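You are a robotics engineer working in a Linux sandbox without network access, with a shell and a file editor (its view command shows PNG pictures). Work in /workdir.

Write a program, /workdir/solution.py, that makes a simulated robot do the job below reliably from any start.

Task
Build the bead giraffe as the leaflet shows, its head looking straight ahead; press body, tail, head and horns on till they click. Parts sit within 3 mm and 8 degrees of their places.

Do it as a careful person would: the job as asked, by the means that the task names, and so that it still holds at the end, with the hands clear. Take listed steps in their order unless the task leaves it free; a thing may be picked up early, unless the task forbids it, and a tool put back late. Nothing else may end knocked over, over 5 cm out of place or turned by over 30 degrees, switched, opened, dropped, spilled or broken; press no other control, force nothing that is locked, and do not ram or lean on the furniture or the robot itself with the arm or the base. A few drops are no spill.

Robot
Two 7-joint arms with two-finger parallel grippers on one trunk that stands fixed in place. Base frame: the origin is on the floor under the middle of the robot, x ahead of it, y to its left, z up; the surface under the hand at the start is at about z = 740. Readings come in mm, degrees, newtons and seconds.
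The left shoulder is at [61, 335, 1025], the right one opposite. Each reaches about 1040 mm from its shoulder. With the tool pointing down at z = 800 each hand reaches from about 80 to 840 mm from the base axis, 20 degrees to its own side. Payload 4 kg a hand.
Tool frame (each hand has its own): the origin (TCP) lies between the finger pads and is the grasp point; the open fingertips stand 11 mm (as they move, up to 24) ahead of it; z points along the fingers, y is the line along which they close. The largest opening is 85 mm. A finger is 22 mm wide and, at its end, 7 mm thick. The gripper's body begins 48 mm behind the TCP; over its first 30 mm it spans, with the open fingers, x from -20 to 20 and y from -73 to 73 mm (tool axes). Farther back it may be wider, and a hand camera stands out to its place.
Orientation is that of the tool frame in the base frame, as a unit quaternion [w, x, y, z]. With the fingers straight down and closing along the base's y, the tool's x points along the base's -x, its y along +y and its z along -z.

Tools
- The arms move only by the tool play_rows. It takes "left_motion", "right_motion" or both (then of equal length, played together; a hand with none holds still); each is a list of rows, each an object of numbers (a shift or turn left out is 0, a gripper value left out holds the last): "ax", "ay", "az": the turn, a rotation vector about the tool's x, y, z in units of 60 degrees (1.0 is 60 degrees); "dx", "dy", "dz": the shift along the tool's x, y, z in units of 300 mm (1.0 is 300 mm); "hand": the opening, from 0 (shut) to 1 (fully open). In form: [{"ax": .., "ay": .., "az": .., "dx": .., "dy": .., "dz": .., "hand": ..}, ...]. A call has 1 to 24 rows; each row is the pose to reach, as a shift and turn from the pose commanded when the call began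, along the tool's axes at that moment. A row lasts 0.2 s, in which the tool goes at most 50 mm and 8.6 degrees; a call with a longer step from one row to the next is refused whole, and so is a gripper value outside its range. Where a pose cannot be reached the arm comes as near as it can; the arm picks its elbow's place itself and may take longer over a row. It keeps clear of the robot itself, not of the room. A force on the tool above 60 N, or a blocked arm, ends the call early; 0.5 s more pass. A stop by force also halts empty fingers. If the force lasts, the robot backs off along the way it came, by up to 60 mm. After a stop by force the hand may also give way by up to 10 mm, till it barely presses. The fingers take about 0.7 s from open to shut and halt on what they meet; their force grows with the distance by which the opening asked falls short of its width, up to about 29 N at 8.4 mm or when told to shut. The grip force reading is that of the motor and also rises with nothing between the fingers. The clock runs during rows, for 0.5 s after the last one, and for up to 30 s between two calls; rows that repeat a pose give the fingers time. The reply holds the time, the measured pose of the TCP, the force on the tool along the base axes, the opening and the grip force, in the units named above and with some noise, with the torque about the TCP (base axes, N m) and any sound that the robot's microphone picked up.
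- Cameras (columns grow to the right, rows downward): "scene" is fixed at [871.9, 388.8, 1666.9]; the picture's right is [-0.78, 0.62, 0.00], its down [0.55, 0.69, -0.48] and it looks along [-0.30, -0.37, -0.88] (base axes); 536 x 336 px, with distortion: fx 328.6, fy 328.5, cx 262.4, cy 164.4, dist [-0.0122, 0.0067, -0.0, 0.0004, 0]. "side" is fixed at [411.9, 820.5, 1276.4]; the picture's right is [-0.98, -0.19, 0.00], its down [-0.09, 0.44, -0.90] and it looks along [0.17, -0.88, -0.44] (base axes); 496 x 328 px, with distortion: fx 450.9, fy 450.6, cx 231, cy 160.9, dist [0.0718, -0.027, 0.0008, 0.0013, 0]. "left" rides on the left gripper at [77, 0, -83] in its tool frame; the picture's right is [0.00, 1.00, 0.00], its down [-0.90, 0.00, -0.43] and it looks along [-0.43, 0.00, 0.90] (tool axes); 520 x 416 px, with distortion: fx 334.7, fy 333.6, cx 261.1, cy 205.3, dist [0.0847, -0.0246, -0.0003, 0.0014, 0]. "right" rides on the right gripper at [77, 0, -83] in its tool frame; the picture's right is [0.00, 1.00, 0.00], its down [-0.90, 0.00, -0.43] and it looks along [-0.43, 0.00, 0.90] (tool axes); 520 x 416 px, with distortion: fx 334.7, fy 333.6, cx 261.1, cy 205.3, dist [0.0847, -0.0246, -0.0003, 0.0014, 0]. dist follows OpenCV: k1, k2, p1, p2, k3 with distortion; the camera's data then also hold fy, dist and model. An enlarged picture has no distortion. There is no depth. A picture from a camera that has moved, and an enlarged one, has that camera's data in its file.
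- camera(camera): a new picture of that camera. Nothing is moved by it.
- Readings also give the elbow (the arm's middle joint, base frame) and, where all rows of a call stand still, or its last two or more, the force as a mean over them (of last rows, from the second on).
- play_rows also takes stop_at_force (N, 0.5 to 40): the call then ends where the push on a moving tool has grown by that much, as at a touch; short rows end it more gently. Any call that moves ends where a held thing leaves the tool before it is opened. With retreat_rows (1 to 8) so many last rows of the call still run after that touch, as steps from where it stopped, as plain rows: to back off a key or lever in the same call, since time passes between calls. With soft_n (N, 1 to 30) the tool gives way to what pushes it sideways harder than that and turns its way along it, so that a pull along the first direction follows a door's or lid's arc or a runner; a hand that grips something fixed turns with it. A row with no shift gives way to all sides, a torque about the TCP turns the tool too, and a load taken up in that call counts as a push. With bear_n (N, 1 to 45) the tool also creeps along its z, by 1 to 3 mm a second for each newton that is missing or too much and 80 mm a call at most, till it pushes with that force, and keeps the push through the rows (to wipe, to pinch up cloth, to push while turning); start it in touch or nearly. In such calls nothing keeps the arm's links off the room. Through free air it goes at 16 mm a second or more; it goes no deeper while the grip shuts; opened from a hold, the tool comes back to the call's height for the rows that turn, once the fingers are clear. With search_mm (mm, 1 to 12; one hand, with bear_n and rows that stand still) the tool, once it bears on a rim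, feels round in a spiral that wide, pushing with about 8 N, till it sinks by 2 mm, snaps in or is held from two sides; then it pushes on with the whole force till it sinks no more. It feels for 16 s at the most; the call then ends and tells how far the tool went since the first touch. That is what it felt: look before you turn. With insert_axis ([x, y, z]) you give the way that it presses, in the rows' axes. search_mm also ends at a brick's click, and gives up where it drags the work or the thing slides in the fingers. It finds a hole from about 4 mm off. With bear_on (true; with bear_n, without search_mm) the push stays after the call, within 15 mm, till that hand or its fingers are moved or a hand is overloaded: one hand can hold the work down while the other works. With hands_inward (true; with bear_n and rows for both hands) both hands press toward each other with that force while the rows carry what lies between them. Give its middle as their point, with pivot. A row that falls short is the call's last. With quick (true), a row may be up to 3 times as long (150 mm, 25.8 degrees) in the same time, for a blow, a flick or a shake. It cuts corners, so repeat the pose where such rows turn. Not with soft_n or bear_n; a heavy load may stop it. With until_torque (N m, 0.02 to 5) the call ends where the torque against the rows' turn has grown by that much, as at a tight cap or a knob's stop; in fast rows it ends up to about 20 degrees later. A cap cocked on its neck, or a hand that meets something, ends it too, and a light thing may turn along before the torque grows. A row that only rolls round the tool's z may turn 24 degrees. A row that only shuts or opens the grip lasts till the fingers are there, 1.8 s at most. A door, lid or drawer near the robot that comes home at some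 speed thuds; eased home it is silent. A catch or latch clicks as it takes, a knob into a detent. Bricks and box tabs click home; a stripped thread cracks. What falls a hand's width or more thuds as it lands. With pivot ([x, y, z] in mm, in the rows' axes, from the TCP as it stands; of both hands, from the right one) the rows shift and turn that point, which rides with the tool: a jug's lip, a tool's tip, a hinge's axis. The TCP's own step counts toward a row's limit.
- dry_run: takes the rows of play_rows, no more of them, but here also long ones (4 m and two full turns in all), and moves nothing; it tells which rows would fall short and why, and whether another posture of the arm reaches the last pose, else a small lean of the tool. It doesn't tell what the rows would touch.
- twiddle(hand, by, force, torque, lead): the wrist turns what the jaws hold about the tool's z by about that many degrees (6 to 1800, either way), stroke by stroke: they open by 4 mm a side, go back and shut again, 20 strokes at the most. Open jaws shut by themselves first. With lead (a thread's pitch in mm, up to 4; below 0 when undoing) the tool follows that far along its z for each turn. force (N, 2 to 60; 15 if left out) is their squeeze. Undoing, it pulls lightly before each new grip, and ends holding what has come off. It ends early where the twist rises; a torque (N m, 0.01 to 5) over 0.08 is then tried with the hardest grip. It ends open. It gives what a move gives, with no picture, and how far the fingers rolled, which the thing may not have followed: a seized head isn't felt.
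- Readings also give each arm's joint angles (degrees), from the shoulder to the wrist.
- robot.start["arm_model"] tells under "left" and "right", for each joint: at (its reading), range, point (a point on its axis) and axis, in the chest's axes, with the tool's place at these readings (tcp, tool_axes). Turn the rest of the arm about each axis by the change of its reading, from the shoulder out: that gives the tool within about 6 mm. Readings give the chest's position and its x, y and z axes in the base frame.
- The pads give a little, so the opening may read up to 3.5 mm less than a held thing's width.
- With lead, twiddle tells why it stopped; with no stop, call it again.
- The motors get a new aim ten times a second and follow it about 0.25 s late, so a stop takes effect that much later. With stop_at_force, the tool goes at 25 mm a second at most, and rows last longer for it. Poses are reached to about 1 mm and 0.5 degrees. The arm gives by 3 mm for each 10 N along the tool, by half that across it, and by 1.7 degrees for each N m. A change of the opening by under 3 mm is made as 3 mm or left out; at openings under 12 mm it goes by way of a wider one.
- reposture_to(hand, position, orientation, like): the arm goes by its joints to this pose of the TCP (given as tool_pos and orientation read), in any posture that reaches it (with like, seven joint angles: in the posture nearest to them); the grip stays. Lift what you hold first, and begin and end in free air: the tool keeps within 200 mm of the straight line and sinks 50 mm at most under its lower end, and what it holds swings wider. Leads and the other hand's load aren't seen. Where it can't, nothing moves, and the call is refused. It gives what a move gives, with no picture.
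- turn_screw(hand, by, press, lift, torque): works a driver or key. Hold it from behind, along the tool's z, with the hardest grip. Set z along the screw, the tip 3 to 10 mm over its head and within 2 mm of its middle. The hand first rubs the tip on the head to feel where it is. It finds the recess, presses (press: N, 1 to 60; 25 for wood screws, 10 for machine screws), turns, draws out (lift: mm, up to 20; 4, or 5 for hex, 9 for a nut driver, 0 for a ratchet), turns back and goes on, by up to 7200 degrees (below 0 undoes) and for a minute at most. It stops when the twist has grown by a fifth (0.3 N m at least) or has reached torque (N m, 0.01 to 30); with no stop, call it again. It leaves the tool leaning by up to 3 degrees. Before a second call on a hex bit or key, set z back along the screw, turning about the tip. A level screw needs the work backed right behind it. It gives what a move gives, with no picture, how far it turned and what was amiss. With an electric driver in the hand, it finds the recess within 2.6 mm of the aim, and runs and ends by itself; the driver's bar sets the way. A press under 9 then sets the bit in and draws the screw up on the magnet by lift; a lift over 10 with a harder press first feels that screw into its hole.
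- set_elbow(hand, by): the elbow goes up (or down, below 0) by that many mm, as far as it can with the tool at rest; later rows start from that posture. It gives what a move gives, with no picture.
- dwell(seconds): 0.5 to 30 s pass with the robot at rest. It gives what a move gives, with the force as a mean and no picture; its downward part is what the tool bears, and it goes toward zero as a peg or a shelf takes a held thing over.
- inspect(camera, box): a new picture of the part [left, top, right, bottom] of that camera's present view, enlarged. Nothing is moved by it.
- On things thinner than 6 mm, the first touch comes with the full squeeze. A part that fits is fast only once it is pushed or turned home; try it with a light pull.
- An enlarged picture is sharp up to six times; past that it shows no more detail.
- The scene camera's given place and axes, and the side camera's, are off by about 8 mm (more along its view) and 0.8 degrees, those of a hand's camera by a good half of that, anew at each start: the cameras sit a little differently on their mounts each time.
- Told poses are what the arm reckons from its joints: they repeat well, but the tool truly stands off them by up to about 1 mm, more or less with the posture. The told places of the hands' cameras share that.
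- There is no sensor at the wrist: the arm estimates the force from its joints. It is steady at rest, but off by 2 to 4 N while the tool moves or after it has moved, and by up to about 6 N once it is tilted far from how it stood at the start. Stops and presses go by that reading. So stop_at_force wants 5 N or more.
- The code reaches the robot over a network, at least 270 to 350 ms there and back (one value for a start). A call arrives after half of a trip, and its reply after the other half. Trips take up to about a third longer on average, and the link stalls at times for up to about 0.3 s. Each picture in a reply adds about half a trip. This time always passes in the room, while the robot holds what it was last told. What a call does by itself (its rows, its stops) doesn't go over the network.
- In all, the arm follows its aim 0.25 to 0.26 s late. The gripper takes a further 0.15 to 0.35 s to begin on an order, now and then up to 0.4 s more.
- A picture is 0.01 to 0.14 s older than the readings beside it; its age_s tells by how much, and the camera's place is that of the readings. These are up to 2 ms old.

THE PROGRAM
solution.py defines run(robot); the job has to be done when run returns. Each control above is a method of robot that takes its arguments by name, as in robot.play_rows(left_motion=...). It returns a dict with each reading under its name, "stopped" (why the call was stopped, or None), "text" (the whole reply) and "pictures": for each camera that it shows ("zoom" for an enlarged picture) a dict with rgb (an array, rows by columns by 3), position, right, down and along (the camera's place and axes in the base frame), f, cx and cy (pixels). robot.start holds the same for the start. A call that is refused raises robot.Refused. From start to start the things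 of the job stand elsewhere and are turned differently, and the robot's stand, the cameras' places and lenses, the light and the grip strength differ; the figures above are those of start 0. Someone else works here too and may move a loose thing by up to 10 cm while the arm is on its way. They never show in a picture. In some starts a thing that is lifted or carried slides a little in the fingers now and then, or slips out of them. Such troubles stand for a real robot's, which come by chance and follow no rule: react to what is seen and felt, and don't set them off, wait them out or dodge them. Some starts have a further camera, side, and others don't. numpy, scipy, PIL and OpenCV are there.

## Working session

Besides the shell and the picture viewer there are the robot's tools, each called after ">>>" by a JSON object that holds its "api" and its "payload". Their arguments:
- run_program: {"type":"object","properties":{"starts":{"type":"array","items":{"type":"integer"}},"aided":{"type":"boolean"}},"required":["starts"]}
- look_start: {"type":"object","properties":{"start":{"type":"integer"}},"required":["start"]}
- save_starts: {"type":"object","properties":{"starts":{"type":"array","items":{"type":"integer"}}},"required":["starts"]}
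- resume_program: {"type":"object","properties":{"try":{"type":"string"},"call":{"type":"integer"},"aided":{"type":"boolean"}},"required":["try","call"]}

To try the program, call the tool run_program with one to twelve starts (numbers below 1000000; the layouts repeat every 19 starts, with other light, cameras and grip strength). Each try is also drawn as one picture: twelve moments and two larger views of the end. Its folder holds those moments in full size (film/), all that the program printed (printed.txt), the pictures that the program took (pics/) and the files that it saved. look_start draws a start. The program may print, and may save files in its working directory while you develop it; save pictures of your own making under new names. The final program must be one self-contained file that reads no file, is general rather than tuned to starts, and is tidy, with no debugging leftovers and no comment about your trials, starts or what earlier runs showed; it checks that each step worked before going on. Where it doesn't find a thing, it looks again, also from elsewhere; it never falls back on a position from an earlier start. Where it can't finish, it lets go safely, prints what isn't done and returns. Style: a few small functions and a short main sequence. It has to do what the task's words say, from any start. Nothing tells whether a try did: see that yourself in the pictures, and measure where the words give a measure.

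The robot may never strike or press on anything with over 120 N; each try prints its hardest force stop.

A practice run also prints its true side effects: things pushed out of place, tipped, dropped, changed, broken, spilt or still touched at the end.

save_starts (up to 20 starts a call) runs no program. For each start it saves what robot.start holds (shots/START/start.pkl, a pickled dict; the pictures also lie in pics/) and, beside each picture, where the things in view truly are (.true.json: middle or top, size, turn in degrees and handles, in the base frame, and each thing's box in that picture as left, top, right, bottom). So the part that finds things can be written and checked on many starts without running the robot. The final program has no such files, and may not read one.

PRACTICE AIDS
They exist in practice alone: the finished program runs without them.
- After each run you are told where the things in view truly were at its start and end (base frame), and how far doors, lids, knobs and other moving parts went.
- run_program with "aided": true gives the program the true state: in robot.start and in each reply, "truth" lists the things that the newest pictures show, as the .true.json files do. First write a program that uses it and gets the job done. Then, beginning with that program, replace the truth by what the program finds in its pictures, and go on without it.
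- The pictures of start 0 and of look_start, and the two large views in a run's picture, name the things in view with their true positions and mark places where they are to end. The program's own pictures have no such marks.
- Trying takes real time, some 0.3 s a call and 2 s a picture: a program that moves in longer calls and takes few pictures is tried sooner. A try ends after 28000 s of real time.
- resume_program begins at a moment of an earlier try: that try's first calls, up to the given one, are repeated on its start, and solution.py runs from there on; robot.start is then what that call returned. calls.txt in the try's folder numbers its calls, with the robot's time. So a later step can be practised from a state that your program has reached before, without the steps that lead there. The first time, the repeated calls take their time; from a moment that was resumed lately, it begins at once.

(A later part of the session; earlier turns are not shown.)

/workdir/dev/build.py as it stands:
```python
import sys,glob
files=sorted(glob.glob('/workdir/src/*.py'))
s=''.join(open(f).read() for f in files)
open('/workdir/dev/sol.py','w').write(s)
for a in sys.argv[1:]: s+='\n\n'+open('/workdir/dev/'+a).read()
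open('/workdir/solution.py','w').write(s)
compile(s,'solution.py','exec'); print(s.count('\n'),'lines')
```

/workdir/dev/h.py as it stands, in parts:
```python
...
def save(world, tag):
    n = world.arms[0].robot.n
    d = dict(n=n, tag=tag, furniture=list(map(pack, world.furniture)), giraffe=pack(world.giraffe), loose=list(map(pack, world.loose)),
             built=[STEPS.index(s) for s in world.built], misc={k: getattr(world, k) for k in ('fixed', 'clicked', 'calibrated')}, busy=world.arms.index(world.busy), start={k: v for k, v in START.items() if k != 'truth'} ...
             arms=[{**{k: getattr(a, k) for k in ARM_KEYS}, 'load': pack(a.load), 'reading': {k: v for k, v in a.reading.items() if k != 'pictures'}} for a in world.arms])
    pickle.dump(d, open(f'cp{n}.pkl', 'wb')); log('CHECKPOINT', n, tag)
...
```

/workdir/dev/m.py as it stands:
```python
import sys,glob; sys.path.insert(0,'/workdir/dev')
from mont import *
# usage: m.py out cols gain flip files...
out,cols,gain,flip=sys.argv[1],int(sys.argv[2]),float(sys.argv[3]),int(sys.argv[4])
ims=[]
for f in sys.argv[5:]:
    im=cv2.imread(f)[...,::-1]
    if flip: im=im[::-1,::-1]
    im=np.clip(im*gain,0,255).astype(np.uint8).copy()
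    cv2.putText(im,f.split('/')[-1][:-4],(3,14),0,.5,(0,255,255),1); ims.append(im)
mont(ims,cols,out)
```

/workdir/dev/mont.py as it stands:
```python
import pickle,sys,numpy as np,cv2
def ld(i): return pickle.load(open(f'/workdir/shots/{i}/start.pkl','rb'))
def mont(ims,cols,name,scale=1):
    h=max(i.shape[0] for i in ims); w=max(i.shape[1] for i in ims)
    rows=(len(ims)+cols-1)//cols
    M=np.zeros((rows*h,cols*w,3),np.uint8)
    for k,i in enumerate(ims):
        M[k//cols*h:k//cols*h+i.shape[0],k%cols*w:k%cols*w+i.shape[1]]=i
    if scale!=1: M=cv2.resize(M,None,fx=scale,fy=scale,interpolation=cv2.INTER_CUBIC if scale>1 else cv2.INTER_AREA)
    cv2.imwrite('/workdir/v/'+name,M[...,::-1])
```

View /workdir/v/a.png

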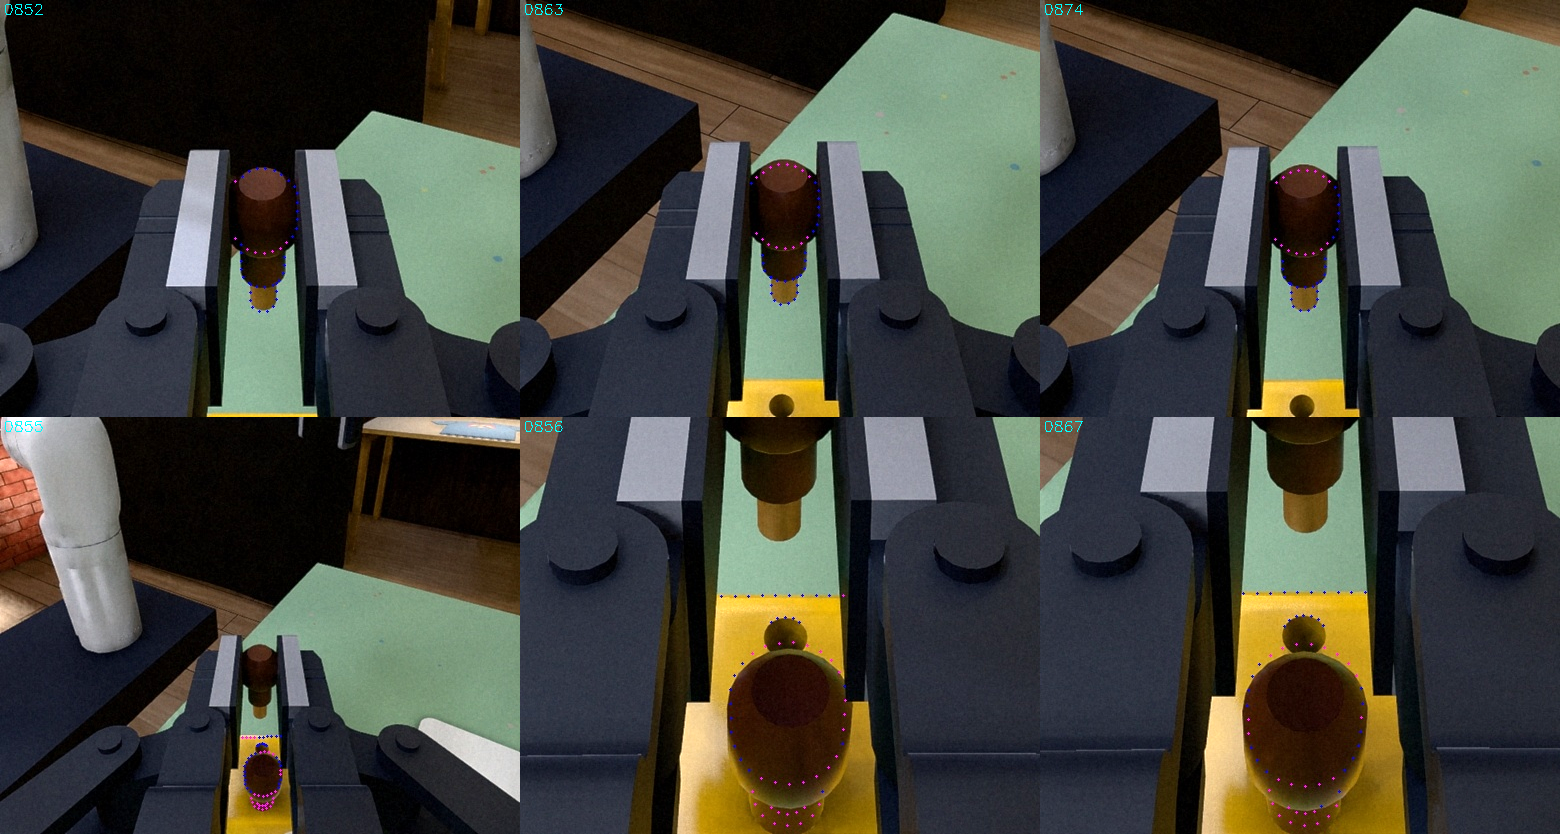

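```bash
cd /workdir; ls; ls runs | tail -8; cp solution.py /tmp/sol_before.py; python3 dev/build.py; python3 dev/lint.py; diff -q solution.py /tmp/sol_before.py; wc solution.py
```

```text
data
dev
pics
runs
shots
solution.py
src
src_025
src_029
src_039
src_042
src_043
src_044
src_046
start0
v
046_start67
046_start68
047_start61
047_start67
047_start80
047_start85
047_start86
047_start89
1812 lines
unused ['run', '_']
undefined []
attrs never read set()
max line 128 0
['AT_EASE = [-85, 35, -105, 103, 35, 90, 85]  # joint angles of a parked arm', "FLANGE = pose(WRIST * Z, turn(180 * Z))  # the tool as seen from the wrist's last joint", 'self.aim, self.readings = self.pose, 1  # the commanded pose, and how many readings vouch for it', 'self.load = None  # the held thing, posed in the tool frame', "self.source, self.width = None, 0  # the hand's pose and opening when it took that thing", 'self.tried = []  # poses that were tried for the present step', '# -- reach', '# -- moving', 'detour = 0 if flipped else max(min(abs(end[0] - start[0]), 110) - start[1] - end[1], 0) / 2  # a straight wrist may flip', '# -- looking', '# The ways a part can rest: a turn that lays it on a side, and the headings worth trying.', 'self.clicked = False  # whether the part that was put on last has been heard to click', "self.fixed = {'base'}  # what is not moved out of the way; the block may be, but only once", '# -- taking pictures', '# -- making sense of them', "# A step puts a part's origin at a seat on the base. The part first meets its mates, the rod tips", '# or the hole, when it is higher by entry. Parts that click are pressed at a point of their own.', '# Where a part can be pinched: the middle, the line of closing, the width there, and how little it is liked.', '# How a part is set down: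 upright if that can be done, else on a side from which it can be raised.', 'moved_by += 600 * ramp(np.abs(poses[:, 1, 3]), 100, 400)  # both arms should reach it', 'if step is HEAD and early < 1:  # its socket is snug from the mouth on', 'world.record(world.built + [step])  # it has dropped into place']
['print(']
 1812 11331 87800 solution.py
```

>>> {"api": "run_program", "payload": {"starts": [70,71,74,75,76,77]}}

```text
start 70: the program ran to its end; ended at 1595 s after 800 calls; force stops 0; side effects: none; picture: runs/048_start70/film.png
truly, at the start (base frame, mm): giraffe base middle [550.0, 87.0, 793.0], turned 50.0 degrees; hoof bead middle [524.0, 305.0, 754.0], turned -84.0 degrees; leg bead middle [753.0, 149.0, 768.0], turned -4.0 degrees; hoof bead middle [356.0, 81.0, 748.0], turned -62.0 degrees; leg bead middle [703.0, 230.0, 768.0], turned -30.0 degrees; hoof bead middle [563.0, 203.0, 754.0], turned -163.0 degrees; leg bead middle [596.0, 258.0, 768.0], turned -35.0 degrees; hoof bead middle [445.0, 267.0, 750.0], turned 89.0 degrees; leg bead middle [696.0, 306.0, 768.0], turned -12.0 degrees; neck bead middle [543.0, 247.0, 754.0], turned 14.0 degrees; neck bead middle [412.0, 50.0, 748.0], turned -117.0 degrees; neck bead middle [561.0, -56.0, 754.0], turned -177.0 degrees; neck bead middle [405.0, 148.0, 748.0], turned -74.0 degrees; neck bead middle [739.0, -27.0, 754.0], turned -100.0 degrees; neck bead middle [753.0, 33.0, 754.0], turned -161.0 degrees; giraffe body middle [685.0, 125.0, 819.0], turned -84.0 degrees
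truly, at the end (base frame, mm): giraffe base middle [551.0, 86.0, 793.0], turned 50.0 degrees; hoof bead middle [520.0, 70.0, 774.0], turned -129.0 degrees; leg bead middle [519.0, 70.0, 804.0], turned -108.0 degrees; hoof bead middle [587.0, 100.0, 774.0], turned 60.0 degrees; leg bead middle [587.0, 99.0, 804.0], turned -3.0 degrees; hoof bead middle [558.0, 123.0, 774.0], turned 65.0 degrees; leg bead middle [558.0, 123.0, 804.0], turned -30.0 degrees; hoof bead middle [541.0, 52.0, 774.0], turned 50.0 degrees; leg bead middle [541.0, 52.0, 804.0], turned -17.0 degrees; neck bead middle [573.0, 111.0, 904.0], turned -125.0 degrees; neck bead middle [573.0, 111.0, 888.0], turned 171.0 degrees; neck bead middle [572.0, 111.0, 872.0], turned -58.0 degrees; neck bead middle [572.0, 112.0, 920.0], turned 154.0 degrees; neck bead middle [572.0, 111.0, 936.0], turned -79.0 degrees; neck bead middle [572.0, 112.0, 952.0], turned 132.0 degrees; giraffe body middle [551.0, 86.0, 900.0], turned 50.0 degrees
The giraffe is built.

start 71: the program ran to its end; ended at 1526 s after 798 calls; force stops 0; side effects: none; picture: runs/048_start71/film.png
truly, at the start (base frame, mm): giraffe base middle [535.0, -95.0, 793.0], turned -90.0 degrees; hoof bead middle [412.0, 4.0, 748.0], turned -43.0 degrees; leg bead middle [747.0, -132.0, 768.0], turned -122.0 degrees; hoof bead middle [451.0, -118.0, 750.0], turned -70.0 degrees; leg bead middle [651.0, -111.0, 768.0], turned -128.0 degrees; hoof bead middle [589.0, 132.0, 754.0], turned -2.0 degrees; leg bead middle [743.0, 107.0, 768.0], turned -153.0 degrees; hoof bead middle [445.0, 102.0, 748.0], turned 16.0 degrees; leg bead middle [654.0, 130.0, 768.0], turned -78.0 degrees; neck bead middle [346.0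, -185.0, 748.0], turned -63.0 degrees; neck bead middle [475.0, -315.0, 754.0], turned -109.0 degrees; neck bead middle [529.0, 52.0, 754.0], turned 102.0 degrees; neck bead middle [395.0, -339.0, 748.0], turned 70.0 degrees; neck bead middle [612.0, 10.0, 754.0], turned 117.0 degrees; neck bead middle [624.0, -187.0, 754.0], turned -165.0 degrees; giraffe body middle [721.0, -23.0, 783.0], turned -90.0 degrees
truly, at the end (base frame, mm): giraffe base middle [536.0, -94.0, 793.0], turned -90.0 degrees; hoof bead middle [555.0, -127.0, 774.0], turned -50.0 degrees; leg bead middle [517.0, -128.0, 804.0], turned 80.0 degrees; hoof bead middle [522.0, -61.0, 774.0], turned -61.0 degrees; leg bead middle [555.0, -127.0, 804.0], turned 112.0 degrees; hoof bead middle [550.0, -61.0, 774.0], turned -7.0 degrees; leg bead middle [522.0, -61.0, 804.0], turned 104.0 degrees; hoof bead middle [517.0, -127.0, 774.0], turned -170.0 degrees; leg bead middle [550.0, -61.0, 804.0], turned -104.0 degrees; neck bead middle [536.0, -127.0, 936.0], turned 7.0 degrees; neck bead middle [536.0, -127.0, 920.0], turned 173.0 degrees; neck bead middle [536.0, -127.0, 904.0], turned 155.0 degrees; neck bead middle [536.0, -128.0, 952.0], turned -8.0 degrees; neck bead middle [536.0, -128.0, 872.0], turned 47.0 degrees; neck bead middle [536.0, -127.0, 888.0], turned -169.0 degrees; giraffe body middle [536.0, -94.0, 900.0], turned -90.0 degrees
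The giraffe is built.

start 74: the program ran to its end; ended at 1894 s after 982 calls; force stops 0; side effects: none; picture: runs/048_start74/film.png
truly, at the start (base frame, mm): giraffe base middle [585.0, -45.0, 793.0], turned -90.0 degrees; hoof bead middle [412.0, -187.0, 748.0], turned 94.0 degrees; leg bead middle [832.0, 102.0, 759.0], turned 37.0 degrees; hoof bead middle [454.0, -46.0, 748.0], turned -38.0 degrees; leg bead middle [660.0, -12.0, 768.0], turned -168.0 degrees; hoof bead middle [565.0, 174.0, 754.0], turned 132.0 degrees; leg bead middle [688.0, -104.0, 768.0], turned 172.0 degrees; hoof bead middle [500.0, 10.0, 750.0], turned -92.0 degrees; leg bead middle [668.0, 116.0, 768.0], turned 25.0 degrees; neck bead middle [494.0, -271.0, 751.0], turned -95.0 degrees; neck bead middle [562.0, 59.0, 754.0], turned -37.0 degrees; neck bead middle [439.0, -133.0, 748.0], turned -139.0 degrees; neck bead middle [497.0, -101.0, 748.0], turned 74.0 degrees; neck bead middle [686.0, -139.0, 754.0], turned 1.0 degrees; neck bead middle [662.0, -238.0, 754.0], turned -90.0 degrees; giraffe body middle [775.0, -107.0, 773.0], turned -10.0 degrees
truly, at the end (base frame, mm): giraffe base middle [582.0, -41.0, 793.0], turned -88.0 degrees; hoof bead middle [594.0, -8.0, 774.0], turned 134.0 degrees; leg bead middle [567.0, -9.0, 804.0], turned 173.0 degrees; hoof bead middle [602.0, -73.0, 774.0], turned -25.0 degrees; leg bead middle [602.0, -74.0, 804.0], turned 114.0 degrees; hoof bead middle [564.0, -75.0, 774.0], turned 93.0 degrees; leg bead middle [563.0, -75.0, 804.0], turned 160.0 degrees; hoof bead middle [567.0, -9.0, 774.0], turned 157.0 degrees; leg bead middle [594.0, -8.0, 804.0], turned -6.0 degrees; neck bead middle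 [583.0, -74.0, 936.0], turned 24.0 degrees; neck bead middle [583.0, -75.0, 888.0], turned 82.0 degrees; neck bead middle [583.0, -74.0, 904.0], turned 169.0 degrees; neck bead middle [583.0, -74.0, 920.0], turned 85.0 degrees; neck bead middle [583.0, -74.0, 872.0], turned 79.0 degrees; neck bead middle [583.0, -74.0, 952.0], turned 90.0 degrees; giraffe body middle [582.0, -41.0, 900.0], turned -88.0 degrees
The giraffe is built.

start 75: the program ran to its end; ended at 1972 s after 1009 calls; force stops 0; side effects: none; picture: runs/048_start75/film.png
truly, at the start (base frame, mm): giraffe base middle [585.0, -45.0, 793.0], turned -90.0 degrees; hoof bead middle [419.0, -74.0, 748.0], turned 125.0 degrees; leg bead middle [808.0, -34.0, 768.0], turned 12.0 degrees; hoof bead middle [573.0, 174.0, 754.0], turned 64.0 degrees; leg bead middle [646.0, 84.0, 768.0], turned -104.0 degrees; hoof bead middle [436.0, 2.0, 748.0], turned 82.0 degrees; leg bead middle [801.0, 172.0, 768.0], turned -77.0 degrees; hoof bead middle [484.0, -48.0, 748.0], turned -81.0 degrees; leg bead middle [794.0, 51.0, 768.0], turned 88.0 degrees; neck bead middle [551.0, 86.0, 754.0], turned -133.0 degrees; neck bead middle [388.0, -132.0, 748.0], turned -78.0 degrees; neck bead middle [503.0, -260.0, 751.0], turned 53.0 degrees; neck bead middle [558.0, -225.0, 754.0], turned 116.0 degrees; neck bead middle [809.0, -127.0, 754.0], turned -177.0 degrees; neck bead middle [738.0, 63.0, 754.0], turned -159.0 degrees; giraffe body middle [702.0, -196.0, 773.0], turned 12.0 degrees
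truly, at the end (base frame, mm): giraffe base middle [583.0, -40.0, 793.0], turned -89.0 degrees; hoof bead middle [596.0, -7.0, 774.0], turned -173.0 degrees; leg bead middle [565.0, -73.0, 804.0], turned -75.0 degrees; hoof bead middle [569.0, -7.0, 774.0], turned -23.0 degrees; leg bead middle [603.0, -72.0, 804.0], turned 149.0 degrees; hoof bead middle [565.0, -73.0, 774.0], turned 53.0 degrees; leg bead middle [569.0, -7.0, 804.0], turned -176.0 degrees; hoof bead middle [602.0, -73.0, 774.0], turned -96.0 degrees; leg bead middle [596.0, -7.0, 804.0], turned 6.0 degrees; neck bead middle [584.0, -72.0, 872.0], turned 117.0 degrees; neck bead middle [584.0, -72.0, 952.0], turned 4.0 degrees; neck bead middle [584.0, -73.0, 936.0], turned -7.0 degrees; neck bead middle [584.0, -72.0, 888.0], turned 156.0 degrees; neck bead middle [584.0, -73.0, 904.0], turned 115.0 degrees; neck bead middle [584.0, -72.0, 920.0], turned 180.0 degrees; giraffe body middle [583.0, -40.0, 900.0], turned -89.0 degrees
The giraffe is built.

start 76: the program ran to its end; ended at 1915 s after 958 calls; force stops 0; side effects: none; picture: runs/048_start76/film.png
truly, at the start (base frame, mm): giraffe base middle [535.0, -45.0, 793.0], turned -90.0 degrees; hoof bead middle [395.0, 123.0, 748.0], turned 171.0 degrees; leg bead middle [627.0, 2.0, 768.0], turned 114.0 degrees; hoof bead middle [495.0, -144.0, 754.0], turned -121.0 degrees; leg bead middle [641.0, 53.0, 768.0], turned -108.0 degrees; hoof bead middle [292.0, 116.0, 748.0], turned 31.0 degrees; leg bead middle [609.0, 158.0, 768.0], turned 62.0 degrees; hoof bead middle [561.0, 106.0, 754.0], turned 99.0 degrees; leg bead middle [646.0, 171.0, 768.0], turned 0.0 degrees; neck bead middle [379.0, -2.0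, 748.0], turned 77.0 degrees; neck bead middle [384.0, -176.0, 748.0], turned 68.0 degrees; neck bead middle [450.0, 21.0, 751.0], turned -37.0 degrees; neck bead middle [446.0, -127.0, 748.0], turned 168.0 degrees; neck bead middle [598.0, -168.0, 754.0], turned 118.0 degrees; neck bead middle [691.0, -263.0, 754.0], turned 69.0 degrees; giraffe body middle [713.0, 21.0, 773.0], turned -166.0 degrees
truly, at the end (base frame, mm): giraffe base middle [530.0, -45.0, 793.0], turned -91.0 degrees; hoof bead middle [544.0, -12.0, 774.0], turned -56.0 degrees; leg bead middle [549.0, -78.0, 804.0], turned 82.0 degrees; hoof bead middle [549.0, -78.0, 774.0], turned -43.0 degrees; leg bead middle [510.0, -78.0, 804.0], turned 37.0 degrees; hoof bead middle [516.0, -12.0, 774.0], turned 101.0 degrees; leg bead middle [544.0, -12.0, 804.0], turned -73.0 degrees; hoof bead middle [511.0, -78.0, 774.0], turned 92.0 degrees; leg bead middle [516.0, -12.0, 804.0], turned 94.0 degrees; neck bead middle [529.0, -78.0, 904.0], turned -54.0 degrees; neck bead middle [529.0, -78.0, 920.0], turned 141.0 degrees; neck bead middle [530.0, -78.0, 936.0], turned -68.0 degrees; neck bead middle [529.0, -78.0, 888.0], turned -172.0 degrees; neck bead middle [529.0, -79.0, 872.0], turned 167.0 degrees; neck bead middle [529.0, -78.0, 952.0], turned 172.0 degrees; giraffe body middle [530.0, -45.0, 900.0], turned -91.0 degrees
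The giraffe is built.

start 77: the program ran to its end; ended at 1674 s after 874 calls; force stops 0; side effects: none; picture: runs/048_start77/film.png
truly, at the start (base frame, mm): giraffe base middle [432.0, -129.0, 791.0], turned -86.0 degrees; hoof bead middle [503.0, -3.0, 754.0], turned -144.0 degrees; leg bead middle [736.0, -21.0, 768.0], turned 139.0 degrees; hoof bead middle [560.0, 18.0, 754.0], turned 24.0 degrees; leg bead middle [614.0, -64.0, 768.0], turned 172.0 degrees; hoof bead middle [345.0, 84.0, 748.0], turned 26.0 degrees; leg bead middle [637.0, 49.0, 768.0], turned -15.0 degrees; hoof bead middle [528.0, 128.0, 754.0], turned 56.0 degrees; leg bead middle [689.0, -134.0, 768.0], turned 162.0 degrees; neck bead middle [462.0, 74.0, 754.0], turned -162.0 degrees; neck bead middle [399.0, -280.0, 748.0], turned 139.0 degrees; neck bead middle [556.0, -230.0, 754.0], turned -90.0 degrees; neck bead middle [556.0, -288.0, 754.0], turned -90.0 degrees; neck bead middle [726.0, -80.0, 754.0], turned -125.0 degrees; neck bead middle [681.0, -268.0, 754.0], turned 10.0 degrees; giraffe body middle [579.0, -136.0, 773.0], turned -104.0 degrees
truly, at the end (base frame, mm): giraffe base middle [401.0, -122.0, 787.0], turned -91.0 degrees; hoof bead middle [419.0, -155.0, 768.0], turned -1.0 degrees; leg bead middle [387.0, -89.0, 798.0], turned -103.0 degrees; hoof bead middle [381.0, -155.0, 768.0], turned -69.0 degrees; leg bead middle [419.0, -155.0, 798.0], turned -54.0 degrees; hoof bead middle [415.0, -90.0, 768.0], turned 170.0 degrees; leg bead middle [415.0, -89.0, 798.0], turned 136.0 degrees; hoof bead middle [387.0, -89.0, 768.0], turned 10.0 degrees; leg bead middle [381.0, -155.0, 798.0], turned 37.0 degrees; neck bead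 middle [400.0, -155.0, 898.0], turned -24.0 degrees; neck bead middle [400.0, -155.0, 882.0], turned 116.0 degrees; neck bead middle [400.0, -155.0, 866.0], turned -11.0 degrees; neck bead middle [400.0, -155.0, 914.0], turned -102.0 degrees; neck bead middle [400.0, -155.0, 930.0], turned -8.0 degrees; neck bead middle [400.0, -155.0, 946.0], turned 76.0 degrees; giraffe body middle [401.0, -122.0, 894.0], turned -91.0 degrees
The giraffe is built.
```

```bash
cd /workdir/runs; for d in 048*; do echo "== $d"; cat $d/printed.txt | tail -5; done; for d in 048*; do ls $d/pics/*zoom.png | awk -F/ '{print $3}' | sort -n | tail -3 | sed "s#^#$d/pics/#"; done > /tmp/l.txt; cat /tmp/l.txt | wc -l; python3 ../dev/m.py a.png 6 1 1 $(cat /tmp/l.txt); python3 -c "
from PIL import Image
im=Image.open('/workdir/v/a.png'); print(im.size)
w=1900; im.resize((w,int(im.size[1]*w/im.size[0]))).save('/workdir/v/a.png')"
```

```text
== 048_start70
The giraffe is built.
== 048_start71
The giraffe is built.
== 048_start74
The giraffe is built.
== 048_start75
The giraffe is built.
== 048_start76
The giraffe is built.
== 048_start77
The giraffe is built.
18
(3120, 1251)
```

View /workdir/v/a.png

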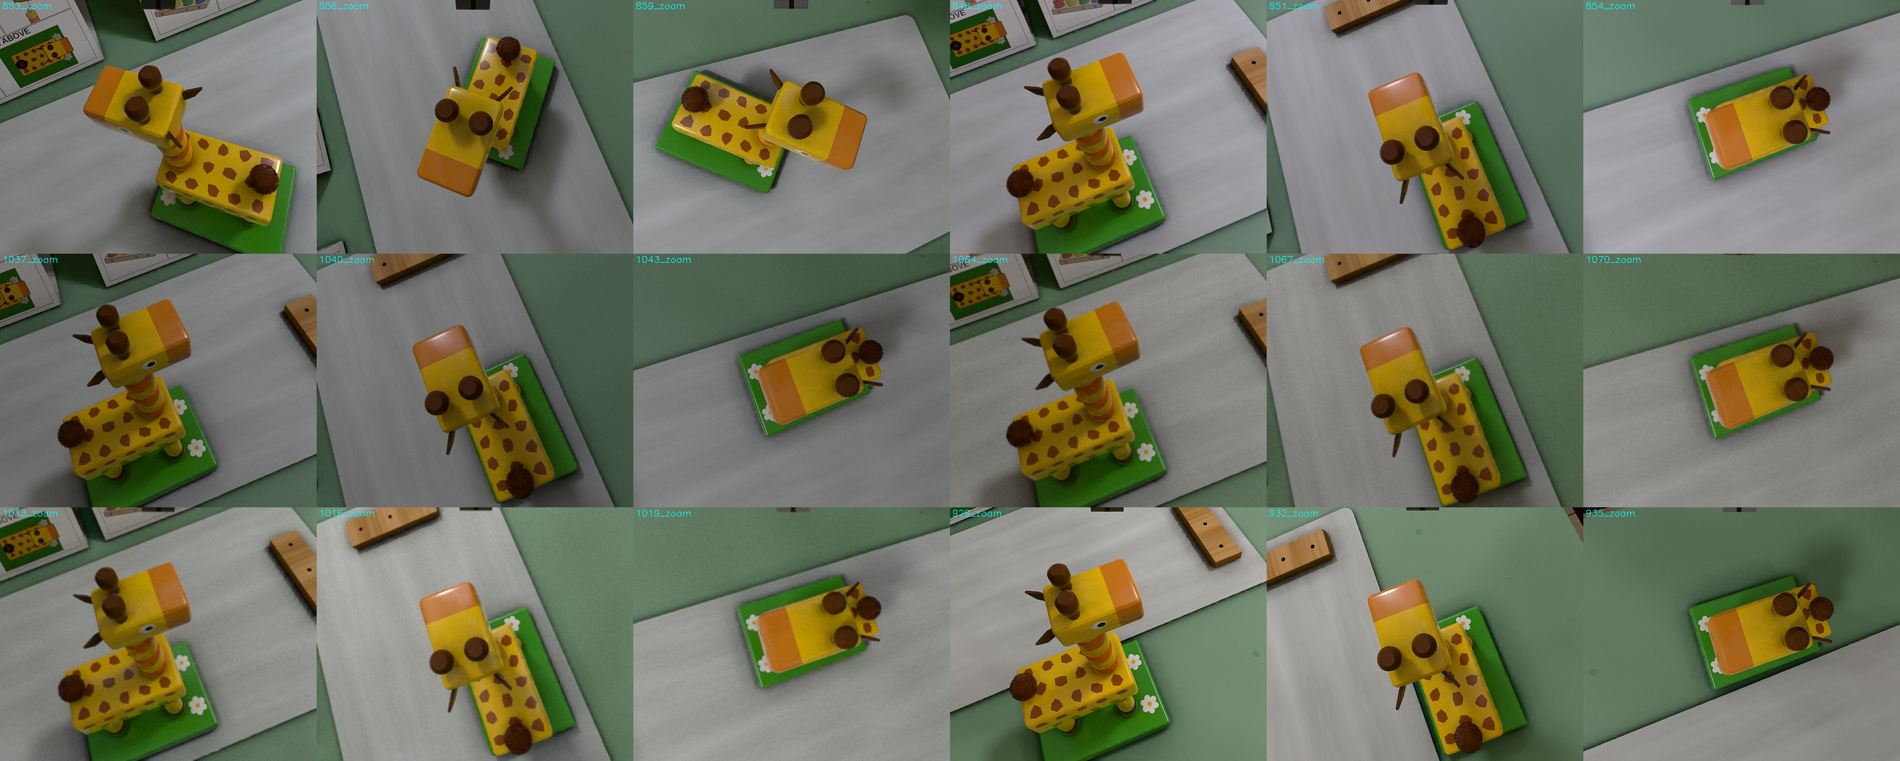

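>>> {"api": "run_program", "payload": {"starts": [78,79,81,82,83,84]}}

```text
start 78: the program ran to its end; ended at 1812 s after 878 calls; force stops 0; side effects: none; picture: runs/049_start78/film.png
truly, at the start (base frame, mm): giraffe base middle [585.0, -45.0, 793.0], turned -90.0 degrees; hoof bead middle [349.0, 41.0, 748.0], turned 152.0 degrees; leg bead middle [675.0, 150.0, 768.0], turned 167.0 degrees; hoof bead middle [497.0, 25.0, 748.0], turned -62.0 degrees; leg bead middle [837.0, 100.0, 761.0], turned -159.0 degrees; hoof bead middle [609.0, 140.0, 754.0], turned -148.0 degrees; leg bead middle [769.0, 158.0, 768.0], turned 150.0 degrees; hoof bead middle [400.0, -5.0, 748.0], turned 79.0 degrees; leg bead middle [666.0, 90.0, 768.0], turned 93.0 degrees; neck bead middle [569.0, -179.0, 754.0], turned 32.0 degrees; neck bead middle [501.0, -291.0, 751.0], turned -69.0 degrees; neck bead middle [500.0, -41.0, 751.0], turned -63.0 degrees; neck bead middle [529.0, 68.0, 754.0], turned 10.0 degrees; neck bead middle [666.0, -216.0, 754.0], turned 170.0 degrees; neck bead middle [826.0, -172.0, 751.0], turned 83.0 degrees; giraffe body middle [744.0, 16.0, 773.0], turned -150.0 degrees
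truly, at the end (base frame, mm): giraffe base middle [583.0, -43.0, 793.0], turned -90.0 degrees; hoof bead middle [569.0, -10.0, 774.0], turned 99.0 degrees; leg bead middle [564.0, -76.0, 804.0], turned 149.0 degrees; hoof bead middle [602.0, -75.0, 774.0], turned -136.0 degrees; leg bead middle [569.0, -10.0, 804.0], turned -27.0 degrees; hoof bead middle [564.0, -76.0, 774.0], turned -45.0 degrees; leg bead middle [597.0, -10.0, 804.0], turned 88.0 degrees; hoof bead middle [597.0, -10.0, 774.0], turned -136.0 degrees; leg bead middle [602.0, -75.0, 804.0], turned -67.0 degrees; neck bead middle [583.0, -75.0, 872.0], turned 179.0 degrees; neck bead middle [583.0, -76.0, 920.0], turned 142.0 degrees; neck bead middle [583.0, -75.0, 936.0], turned -22.0 degrees; neck bead middle [583.0, -75.0, 888.0], turned 6.0 degrees; neck bead middle [583.0, -75.0, 904.0], turned -26.0 degrees; neck bead middle [583.0, -76.0, 952.0], turned -52.0 degrees; giraffe body middle [583.0, -43.0, 900.0], turned -90.0 degrees
The giraffe is built.

start 79: the program ran to its end; ended at 1840 s after 931 calls; force stops 0; side effects: none; picture: runs/049_start79/film.png
truly, at the start (base frame, mm): giraffe base middle [532.0, -15.0, 793.0], turned -174.0 degrees; hoof bead middle [588.0, 114.0, 754.0], turned 43.0 degrees; leg bead middle [733.0, 23.0, 768.0], turned -33.0 degrees; hoof bead middle [538.0, 125.0, 754.0], turned -70.0 degrees; leg bead middle [641.0, 32.0, 768.0], turned 73.0 degrees; hoof bead middle [592.0, -130.0, 754.0], turned 179.0 degrees; leg bead middle [780.0, 149.0, 768.0], turned -59.0 degrees; hoof bead middle [496.0, 120.0, 748.0], turned -162.0 degrees; leg bead middle [831.0, 14.0, 755.0], turned -131.0 degrees; neck bead middle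 [522.0, -167.0, 754.0], turned 1.0 degrees; neck bead middle [620.0, -239.0, 754.0], turned -55.0 degrees; neck bead middle [452.0, -259.0, 748.0], turned 73.0 degrees; neck bead middle [502.0, -101.0, 751.0], turned 30.0 degrees; neck bead middle [647.0, -163.0, 754.0], turned 5.0 degrees; neck bead middle [779.0, -223.0, 754.0], turned 90.0 degrees; giraffe body middle [741.0, -22.0, 773.0], turned -130.0 degrees
truly, at the end (base frame, mm): giraffe base middle [422.0, -1.0, 787.0], turned -179.0 degrees; hoof bead middle [455.0, -15.0, 768.0], turned 55.0 degrees; leg bead middle [389.0, 16.0, 798.0], turned 83.0 degrees; hoof bead middle [389.0, 17.0, 768.0], turned -106.0 degrees; leg bead middle [390.0, -21.0, 798.0], turned -22.0 degrees; hoof bead middle [454.0, 14.0, 768.0], turned -44.0 degrees; leg bead middle [455.0, -15.0, 798.0], turned 35.0 degrees; hoof bead middle [390.0, -21.0, 768.0], turned 59.0 degrees; leg bead middle [455.0, 13.0, 798.0], turned -174.0 degrees; neck bead middle [389.0, -3.0, 866.0], turned 95.0 degrees; neck bead middle [389.0, -3.0, 882.0], turned -23.0 degrees; neck bead middle [389.0, -3.0, 898.0], turned 41.0 degrees; neck bead middle [389.0, -2.0, 946.0], turned -97.0 degrees; neck bead middle [389.0, -2.0, 930.0], turned -28.0 degrees; neck bead middle [389.0, -2.0, 914.0], turned -140.0 degrees; giraffe body middle [422.0, -1.0, 894.0], turned -178.0 degrees
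The giraffe is built.

start 81: the program ran to its end; ended at 1695 s after 881 calls; force stops 0; side effects: none; picture: runs/049_start81/film.png
truly, at the start (base frame, mm): giraffe base middle [414.0, 73.0, 790.0], turned 90.0 degrees; hoof bead middle [523.0, 45.0, 754.0], turned 22.0 degrees; leg bead middle [742.0, -122.0, 768.0], turned -98.0 degrees; hoof bead middle [447.0, -117.0, 748.0], turned 147.0 degrees; leg bead middle [733.0, 42.0, 768.0], turned -11.0 degrees; hoof bead middle [491.0, -218.0, 754.0], turned -108.0 degrees; leg bead middle [715.0, 77.0, 768.0], turned -167.0 degrees; hoof bead middle [500.0, 2.0, 754.0], turned -40.0 degrees; leg bead middle [751.0, 128.0, 768.0], turned -40.0 degrees; neck bead middle [536.0, -179.0, 754.0], turned 53.0 degrees; neck bead middle [416.0, -69.0, 748.0], turned -102.0 degrees; neck bead middle [574.0, 22.0, 754.0], turned -46.0 degrees; neck bead middle [474.0, -64.0, 754.0], turned -30.0 degrees; neck bead middle [669.0, -179.0, 754.0], turned -132.0 degrees; neck bead middle [751.0, -246.0, 754.0], turned -145.0 degrees; giraffe body middle [634.0, -68.0, 773.0], turned -25.0 degrees
truly, at the end (base frame, mm): giraffe base middle [402.0, 84.0, 787.0], turned 90.0 degrees; hoof bead middle [421.0, 117.0, 768.0], turned 33.0 degrees; leg bead middle [415.0, 51.0, 798.0], turned 135.0 degrees; hoof bead middle [387.0, 52.0, 768.0], turned -56.0 degrees; leg bead middle [421.0, 117.0, 798.0], turned -106.0 degrees; hoof bead middle [415.0, 51.0, 768.0], turned 78.0 degrees; leg bead middle [383.0, 117.0, 798.0], turned 158.0 degrees; hoof bead middle [383.0, 117.0, 768.0], turned -122.0 degrees; leg bead middle [388.0, 51.0, 798.0], turned -145.0 degrees; neck bead middle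 [402.0, 117.0, 898.0], turned -19.0 degrees; neck bead middle [402.0, 118.0, 882.0], turned 124.0 degrees; neck bead middle [402.0, 117.0, 866.0], turned -42.0 degrees; neck bead middle [402.0, 117.0, 914.0], turned -14.0 degrees; neck bead middle [402.0, 117.0, 930.0], turned 157.0 degrees; neck bead middle [402.0, 117.0, 946.0], turned 177.0 degrees; giraffe body middle [402.0, 84.0, 894.0], turned 90.0 degrees
The giraffe is built.

start 82: the program ran to its end; ended at 2030 s after 1061 calls; force stops 0; side effects: none; picture: runs/049_start82/film.png
truly, at the start (base frame, mm): giraffe base middle [635.0, -45.0, 793.0], turned -90.0 degrees; hoof bead middle [534.0, -144.0, 748.0], turned 114.0 degrees; leg bead middle [795.0, -137.0, 768.0], turned -69.0 degrees; hoof bead middle [497.0, -29.0, 748.0], turned 108.0 degrees; leg bead middle [739.0, 94.0, 768.0], turned 121.0 degrees; hoof bead middle [672.0, -178.0, 754.0], turned 85.0 degrees; leg bead middle [859.0, 126.0, 768.0], turned -164.0 degrees; hoof bead middle [545.0, 27.0, 750.0], turned 100.0 degrees; leg bead middle [716.0, 52.0, 768.0], turned -122.0 degrees; neck bead middle [640.0, 53.0, 754.0], turned -84.0 degrees; neck bead middle [427.0, -157.0, 748.0], turned 138.0 degrees; neck bead middle [591.0, -154.0, 754.0], turned 31.0 degrees; neck bead middle [612.0, -229.0, 754.0], turned 113.0 degrees; neck bead middle [753.0, -144.0, 754.0], turned -106.0 degrees; neck bead middle [767.0, -237.0, 754.0], turned 35.0 degrees; giraffe body middle [807.0, -37.0, 773.0], turned 138.0 degrees
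truly, at the end (base frame, mm): giraffe base middle [630.0, -37.0, 793.0], turned -88.0 degrees; hoof bead middle [643.0, -4.0, 774.0], turned 74.0 degrees; leg bead middle [643.0, -4.0, 804.0], turned -151.0 degrees; hoof bead middle [612.0, -71.0, 774.0], turned 102.0 degrees; leg bead middle [612.0, -71.0, 804.0], turned 39.0 degrees; hoof bead middle [650.0, -69.0, 774.0], turned 54.0 degrees; leg bead middle [615.0, -5.0, 804.0], turned 132.0 degrees; hoof bead middle [615.0, -5.0, 774.0], turned 126.0 degrees; leg bead middle [650.0, -70.0, 804.0], turned -142.0 degrees; neck bead middle [631.0, -70.0, 872.0], turned -5.0 degrees; neck bead middle [631.0, -70.0, 920.0], turned 122.0 degrees; neck bead middle [631.0, -70.0, 904.0], turned -12.0 degrees; neck bead middle [631.0, -70.0, 888.0], turned 23.0 degrees; neck bead middle [631.0, -70.0, 936.0], turned 175.0 degrees; neck bead middle [631.0, -70.0, 952.0], turned -50.0 degrees; giraffe body middle [630.0, -37.0, 900.0], turned -88.0 degrees
The giraffe is built.

start 83: the program ran to its end; ended at 2015 s after 1020 calls; force stops 0; side effects: none; picture: runs/049_start83/film.png
truly, at the start (base frame, mm): giraffe base middle [585.0, 5.0, 793.0], turned -90.0 degrees; hoof bead middle [563.0, 224.0, 754.0], turned 38.0 degrees; leg bead middle [833.0, 5.0, 748.0], turned 93.0 degrees; hoof bead middle [378.0, 65.0, 748.0], turned -164.0 degrees; leg bead middle [753.0, 107.0, 768.0], turned -64.0 degrees; hoof bead middle [603.0, 203.0, 754.0], turned -86.0 degrees; leg bead middle [664.0, 107.0, 768.0], turned 160.0 degrees; hoof bead middle [531.0, -91.0, 754.0], turned -98.0 degrees; leg bead middle [675.0, 5.0, 768.0], turned 51.0 degrees; neck bead middle [436.0, 10.0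, 748.0], turned 27.0 degrees; neck bead middle [437.0, 59.0, 748.0], turned 115.0 degrees; neck bead middle [553.0, 161.0, 754.0], turned 116.0 degrees; neck bead middle [466.0, -38.0, 748.0], turned -172.0 degrees; neck bead middle [730.0, -123.0, 754.0], turned 111.0 degrees; neck bead middle [791.0, -80.0, 754.0], turned 71.0 degrees; giraffe body middle [749.0, 71.0, 773.0], turned -151.0 degrees
truly, at the end (base frame, mm): giraffe base middle [583.0, 8.0, 793.0], turned -89.0 degrees; hoof bead middle [568.0, 41.0, 774.0], turned -6.0 degrees; leg bead middle [568.0, 41.0, 804.0], turned 21.0 degrees; hoof bead middle [596.0, 41.0, 774.0], turned 10.0 degrees; leg bead middle [597.0, 41.0, 804.0], turned -136.0 degrees; hoof bead middle [565.0, -25.0, 774.0], turned -30.0 degrees; leg bead middle [564.0, -25.0, 804.0], turned 62.0 degrees; hoof bead middle [602.0, -24.0, 774.0], turned 0.0 degrees; leg bead middle [602.0, -25.0, 804.0], turned -111.0 degrees; neck bead middle [584.0, -25.0, 872.0], turned -83.0 degrees; neck bead middle [584.0, -25.0, 920.0], turned -16.0 degrees; neck bead middle [583.0, -25.0, 904.0], turned 37.0 degrees; neck bead middle [583.0, -25.0, 888.0], turned 104.0 degrees; neck bead middle [583.0, -25.0, 936.0], turned 13.0 degrees; neck bead middle [584.0, -26.0, 952.0], turned 24.0 degrees; giraffe body middle [583.0, 8.0, 900.0], turned -89.0 degrees
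The giraffe is built.

start 84: the program ran to its end; ended at 1775 s after 877 calls; force stops 0; side effects: none; picture: runs/049_start84/film.png
truly, at the start (base frame, mm): giraffe base middle [585.0, -95.0, 793.0], turned -90.0 degrees; hoof bead middle [574.0, -190.0, 754.0], turned 178.0 degrees; leg bead middle [672.0, 75.0, 768.0], turned -1.0 degrees; hoof bead middle [358.0, 51.0, 748.0], turned -137.0 degrees; leg bead middle [682.0, -74.0, 768.0], turned -89.0 degrees; hoof bead middle [494.0, 85.0, 750.0], turned 82.0 degrees; leg bead middle [834.0, 44.0, 761.0], turned -58.0 degrees; hoof bead middle [618.0, 131.0, 754.0], turned -69.0 degrees; leg bead middle [808.0, -143.0, 768.0], turned -110.0 degrees; neck bead middle [457.0, -109.0, 748.0], turned 162.0 degrees; neck bead middle [503.0, -303.0, 751.0], turned -13.0 degrees; neck bead middle [447.0, -61.0, 748.0], turned -53.0 degrees; neck bead middle [396.0, -191.0, 748.0], turned 146.0 degrees; neck bead middle [634.0, 2.0, 754.0], turned 88.0 degrees; neck bead middle [650.0, -270.0, 754.0], turned -177.0 degrees; giraffe body middle [752.0, -20.0, 773.0], turned -158.0 degrees
truly, at the end (base frame, mm): giraffe base middle [584.0, -89.0, 793.0], turned -87.0 degrees; hoof bead middle [604.0, -121.0, 774.0], turned 47.0 degrees; leg bead middle [566.0, -123.0, 804.0], turned -152.0 degrees; hoof bead middle [596.0, -56.0, 774.0], turned 41.0 degrees; leg bead middle [604.0, -121.0, 804.0], turned -125.0 degrees; hoof bead middle [568.0, -57.0, 774.0], turned 115.0 degrees; leg bead middle [568.0, -57.0, 804.0], turned 173.0 degrees; hoof bead middle [566.0, -123.0, 774.0], turned 133.0 degrees; leg bead middle [596.0, -56.0, 804.0], turned -148.0 degrees; neck bead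 middle [586.0, -122.0, 904.0], turned -52.0 degrees; neck bead middle [585.0, -123.0, 952.0], turned -123.0 degrees; neck bead middle [586.0, -122.0, 936.0], turned 102.0 degrees; neck bead middle [585.0, -122.0, 920.0], turned -147.0 degrees; neck bead middle [585.0, -122.0, 872.0], turned 83.0 degrees; neck bead middle [585.0, -122.0, 888.0], turned 97.0 degrees; giraffe body middle [584.0, -89.0, 900.0], turned -87.0 degrees
Not done: no grasp was found for the horn; Not done: not put on: horn
```

```bash
cd /workdir/runs; for d in 049*; do echo "== $d"; cat $d/printed.txt | tail -5; done; for d in 049*; do ls $d/pics/*zoom.png | awk -F/ '{print $3}' | sort -n | tail -3 | sed "s#^#$d/pics/#"; done > /tmp/l.txt; cat /tmp/l.txt | wc -l; python3 ../dev/m.py a.png 6 1 1 $(cat /tmp/l.txt); python3 -c "
from PIL import Image
im=Image.open('/workdir/v/a.png'); print(im.size)
w=1900; im.resize((w,int(im.size[1]*w/im.size[0]))).save('/workdir/v/a.png')"
```

```text
== 049_start78
The giraffe is built.
== 049_start79
The giraffe is built.
== 049_start81
The giraffe is built.
== 049_start82
The giraffe is built.
== 049_start83
The giraffe is built.
== 049_start84
Not done: no grasp was found for the horn; Not done: not put on: horn
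18
(3120, 1251)
```

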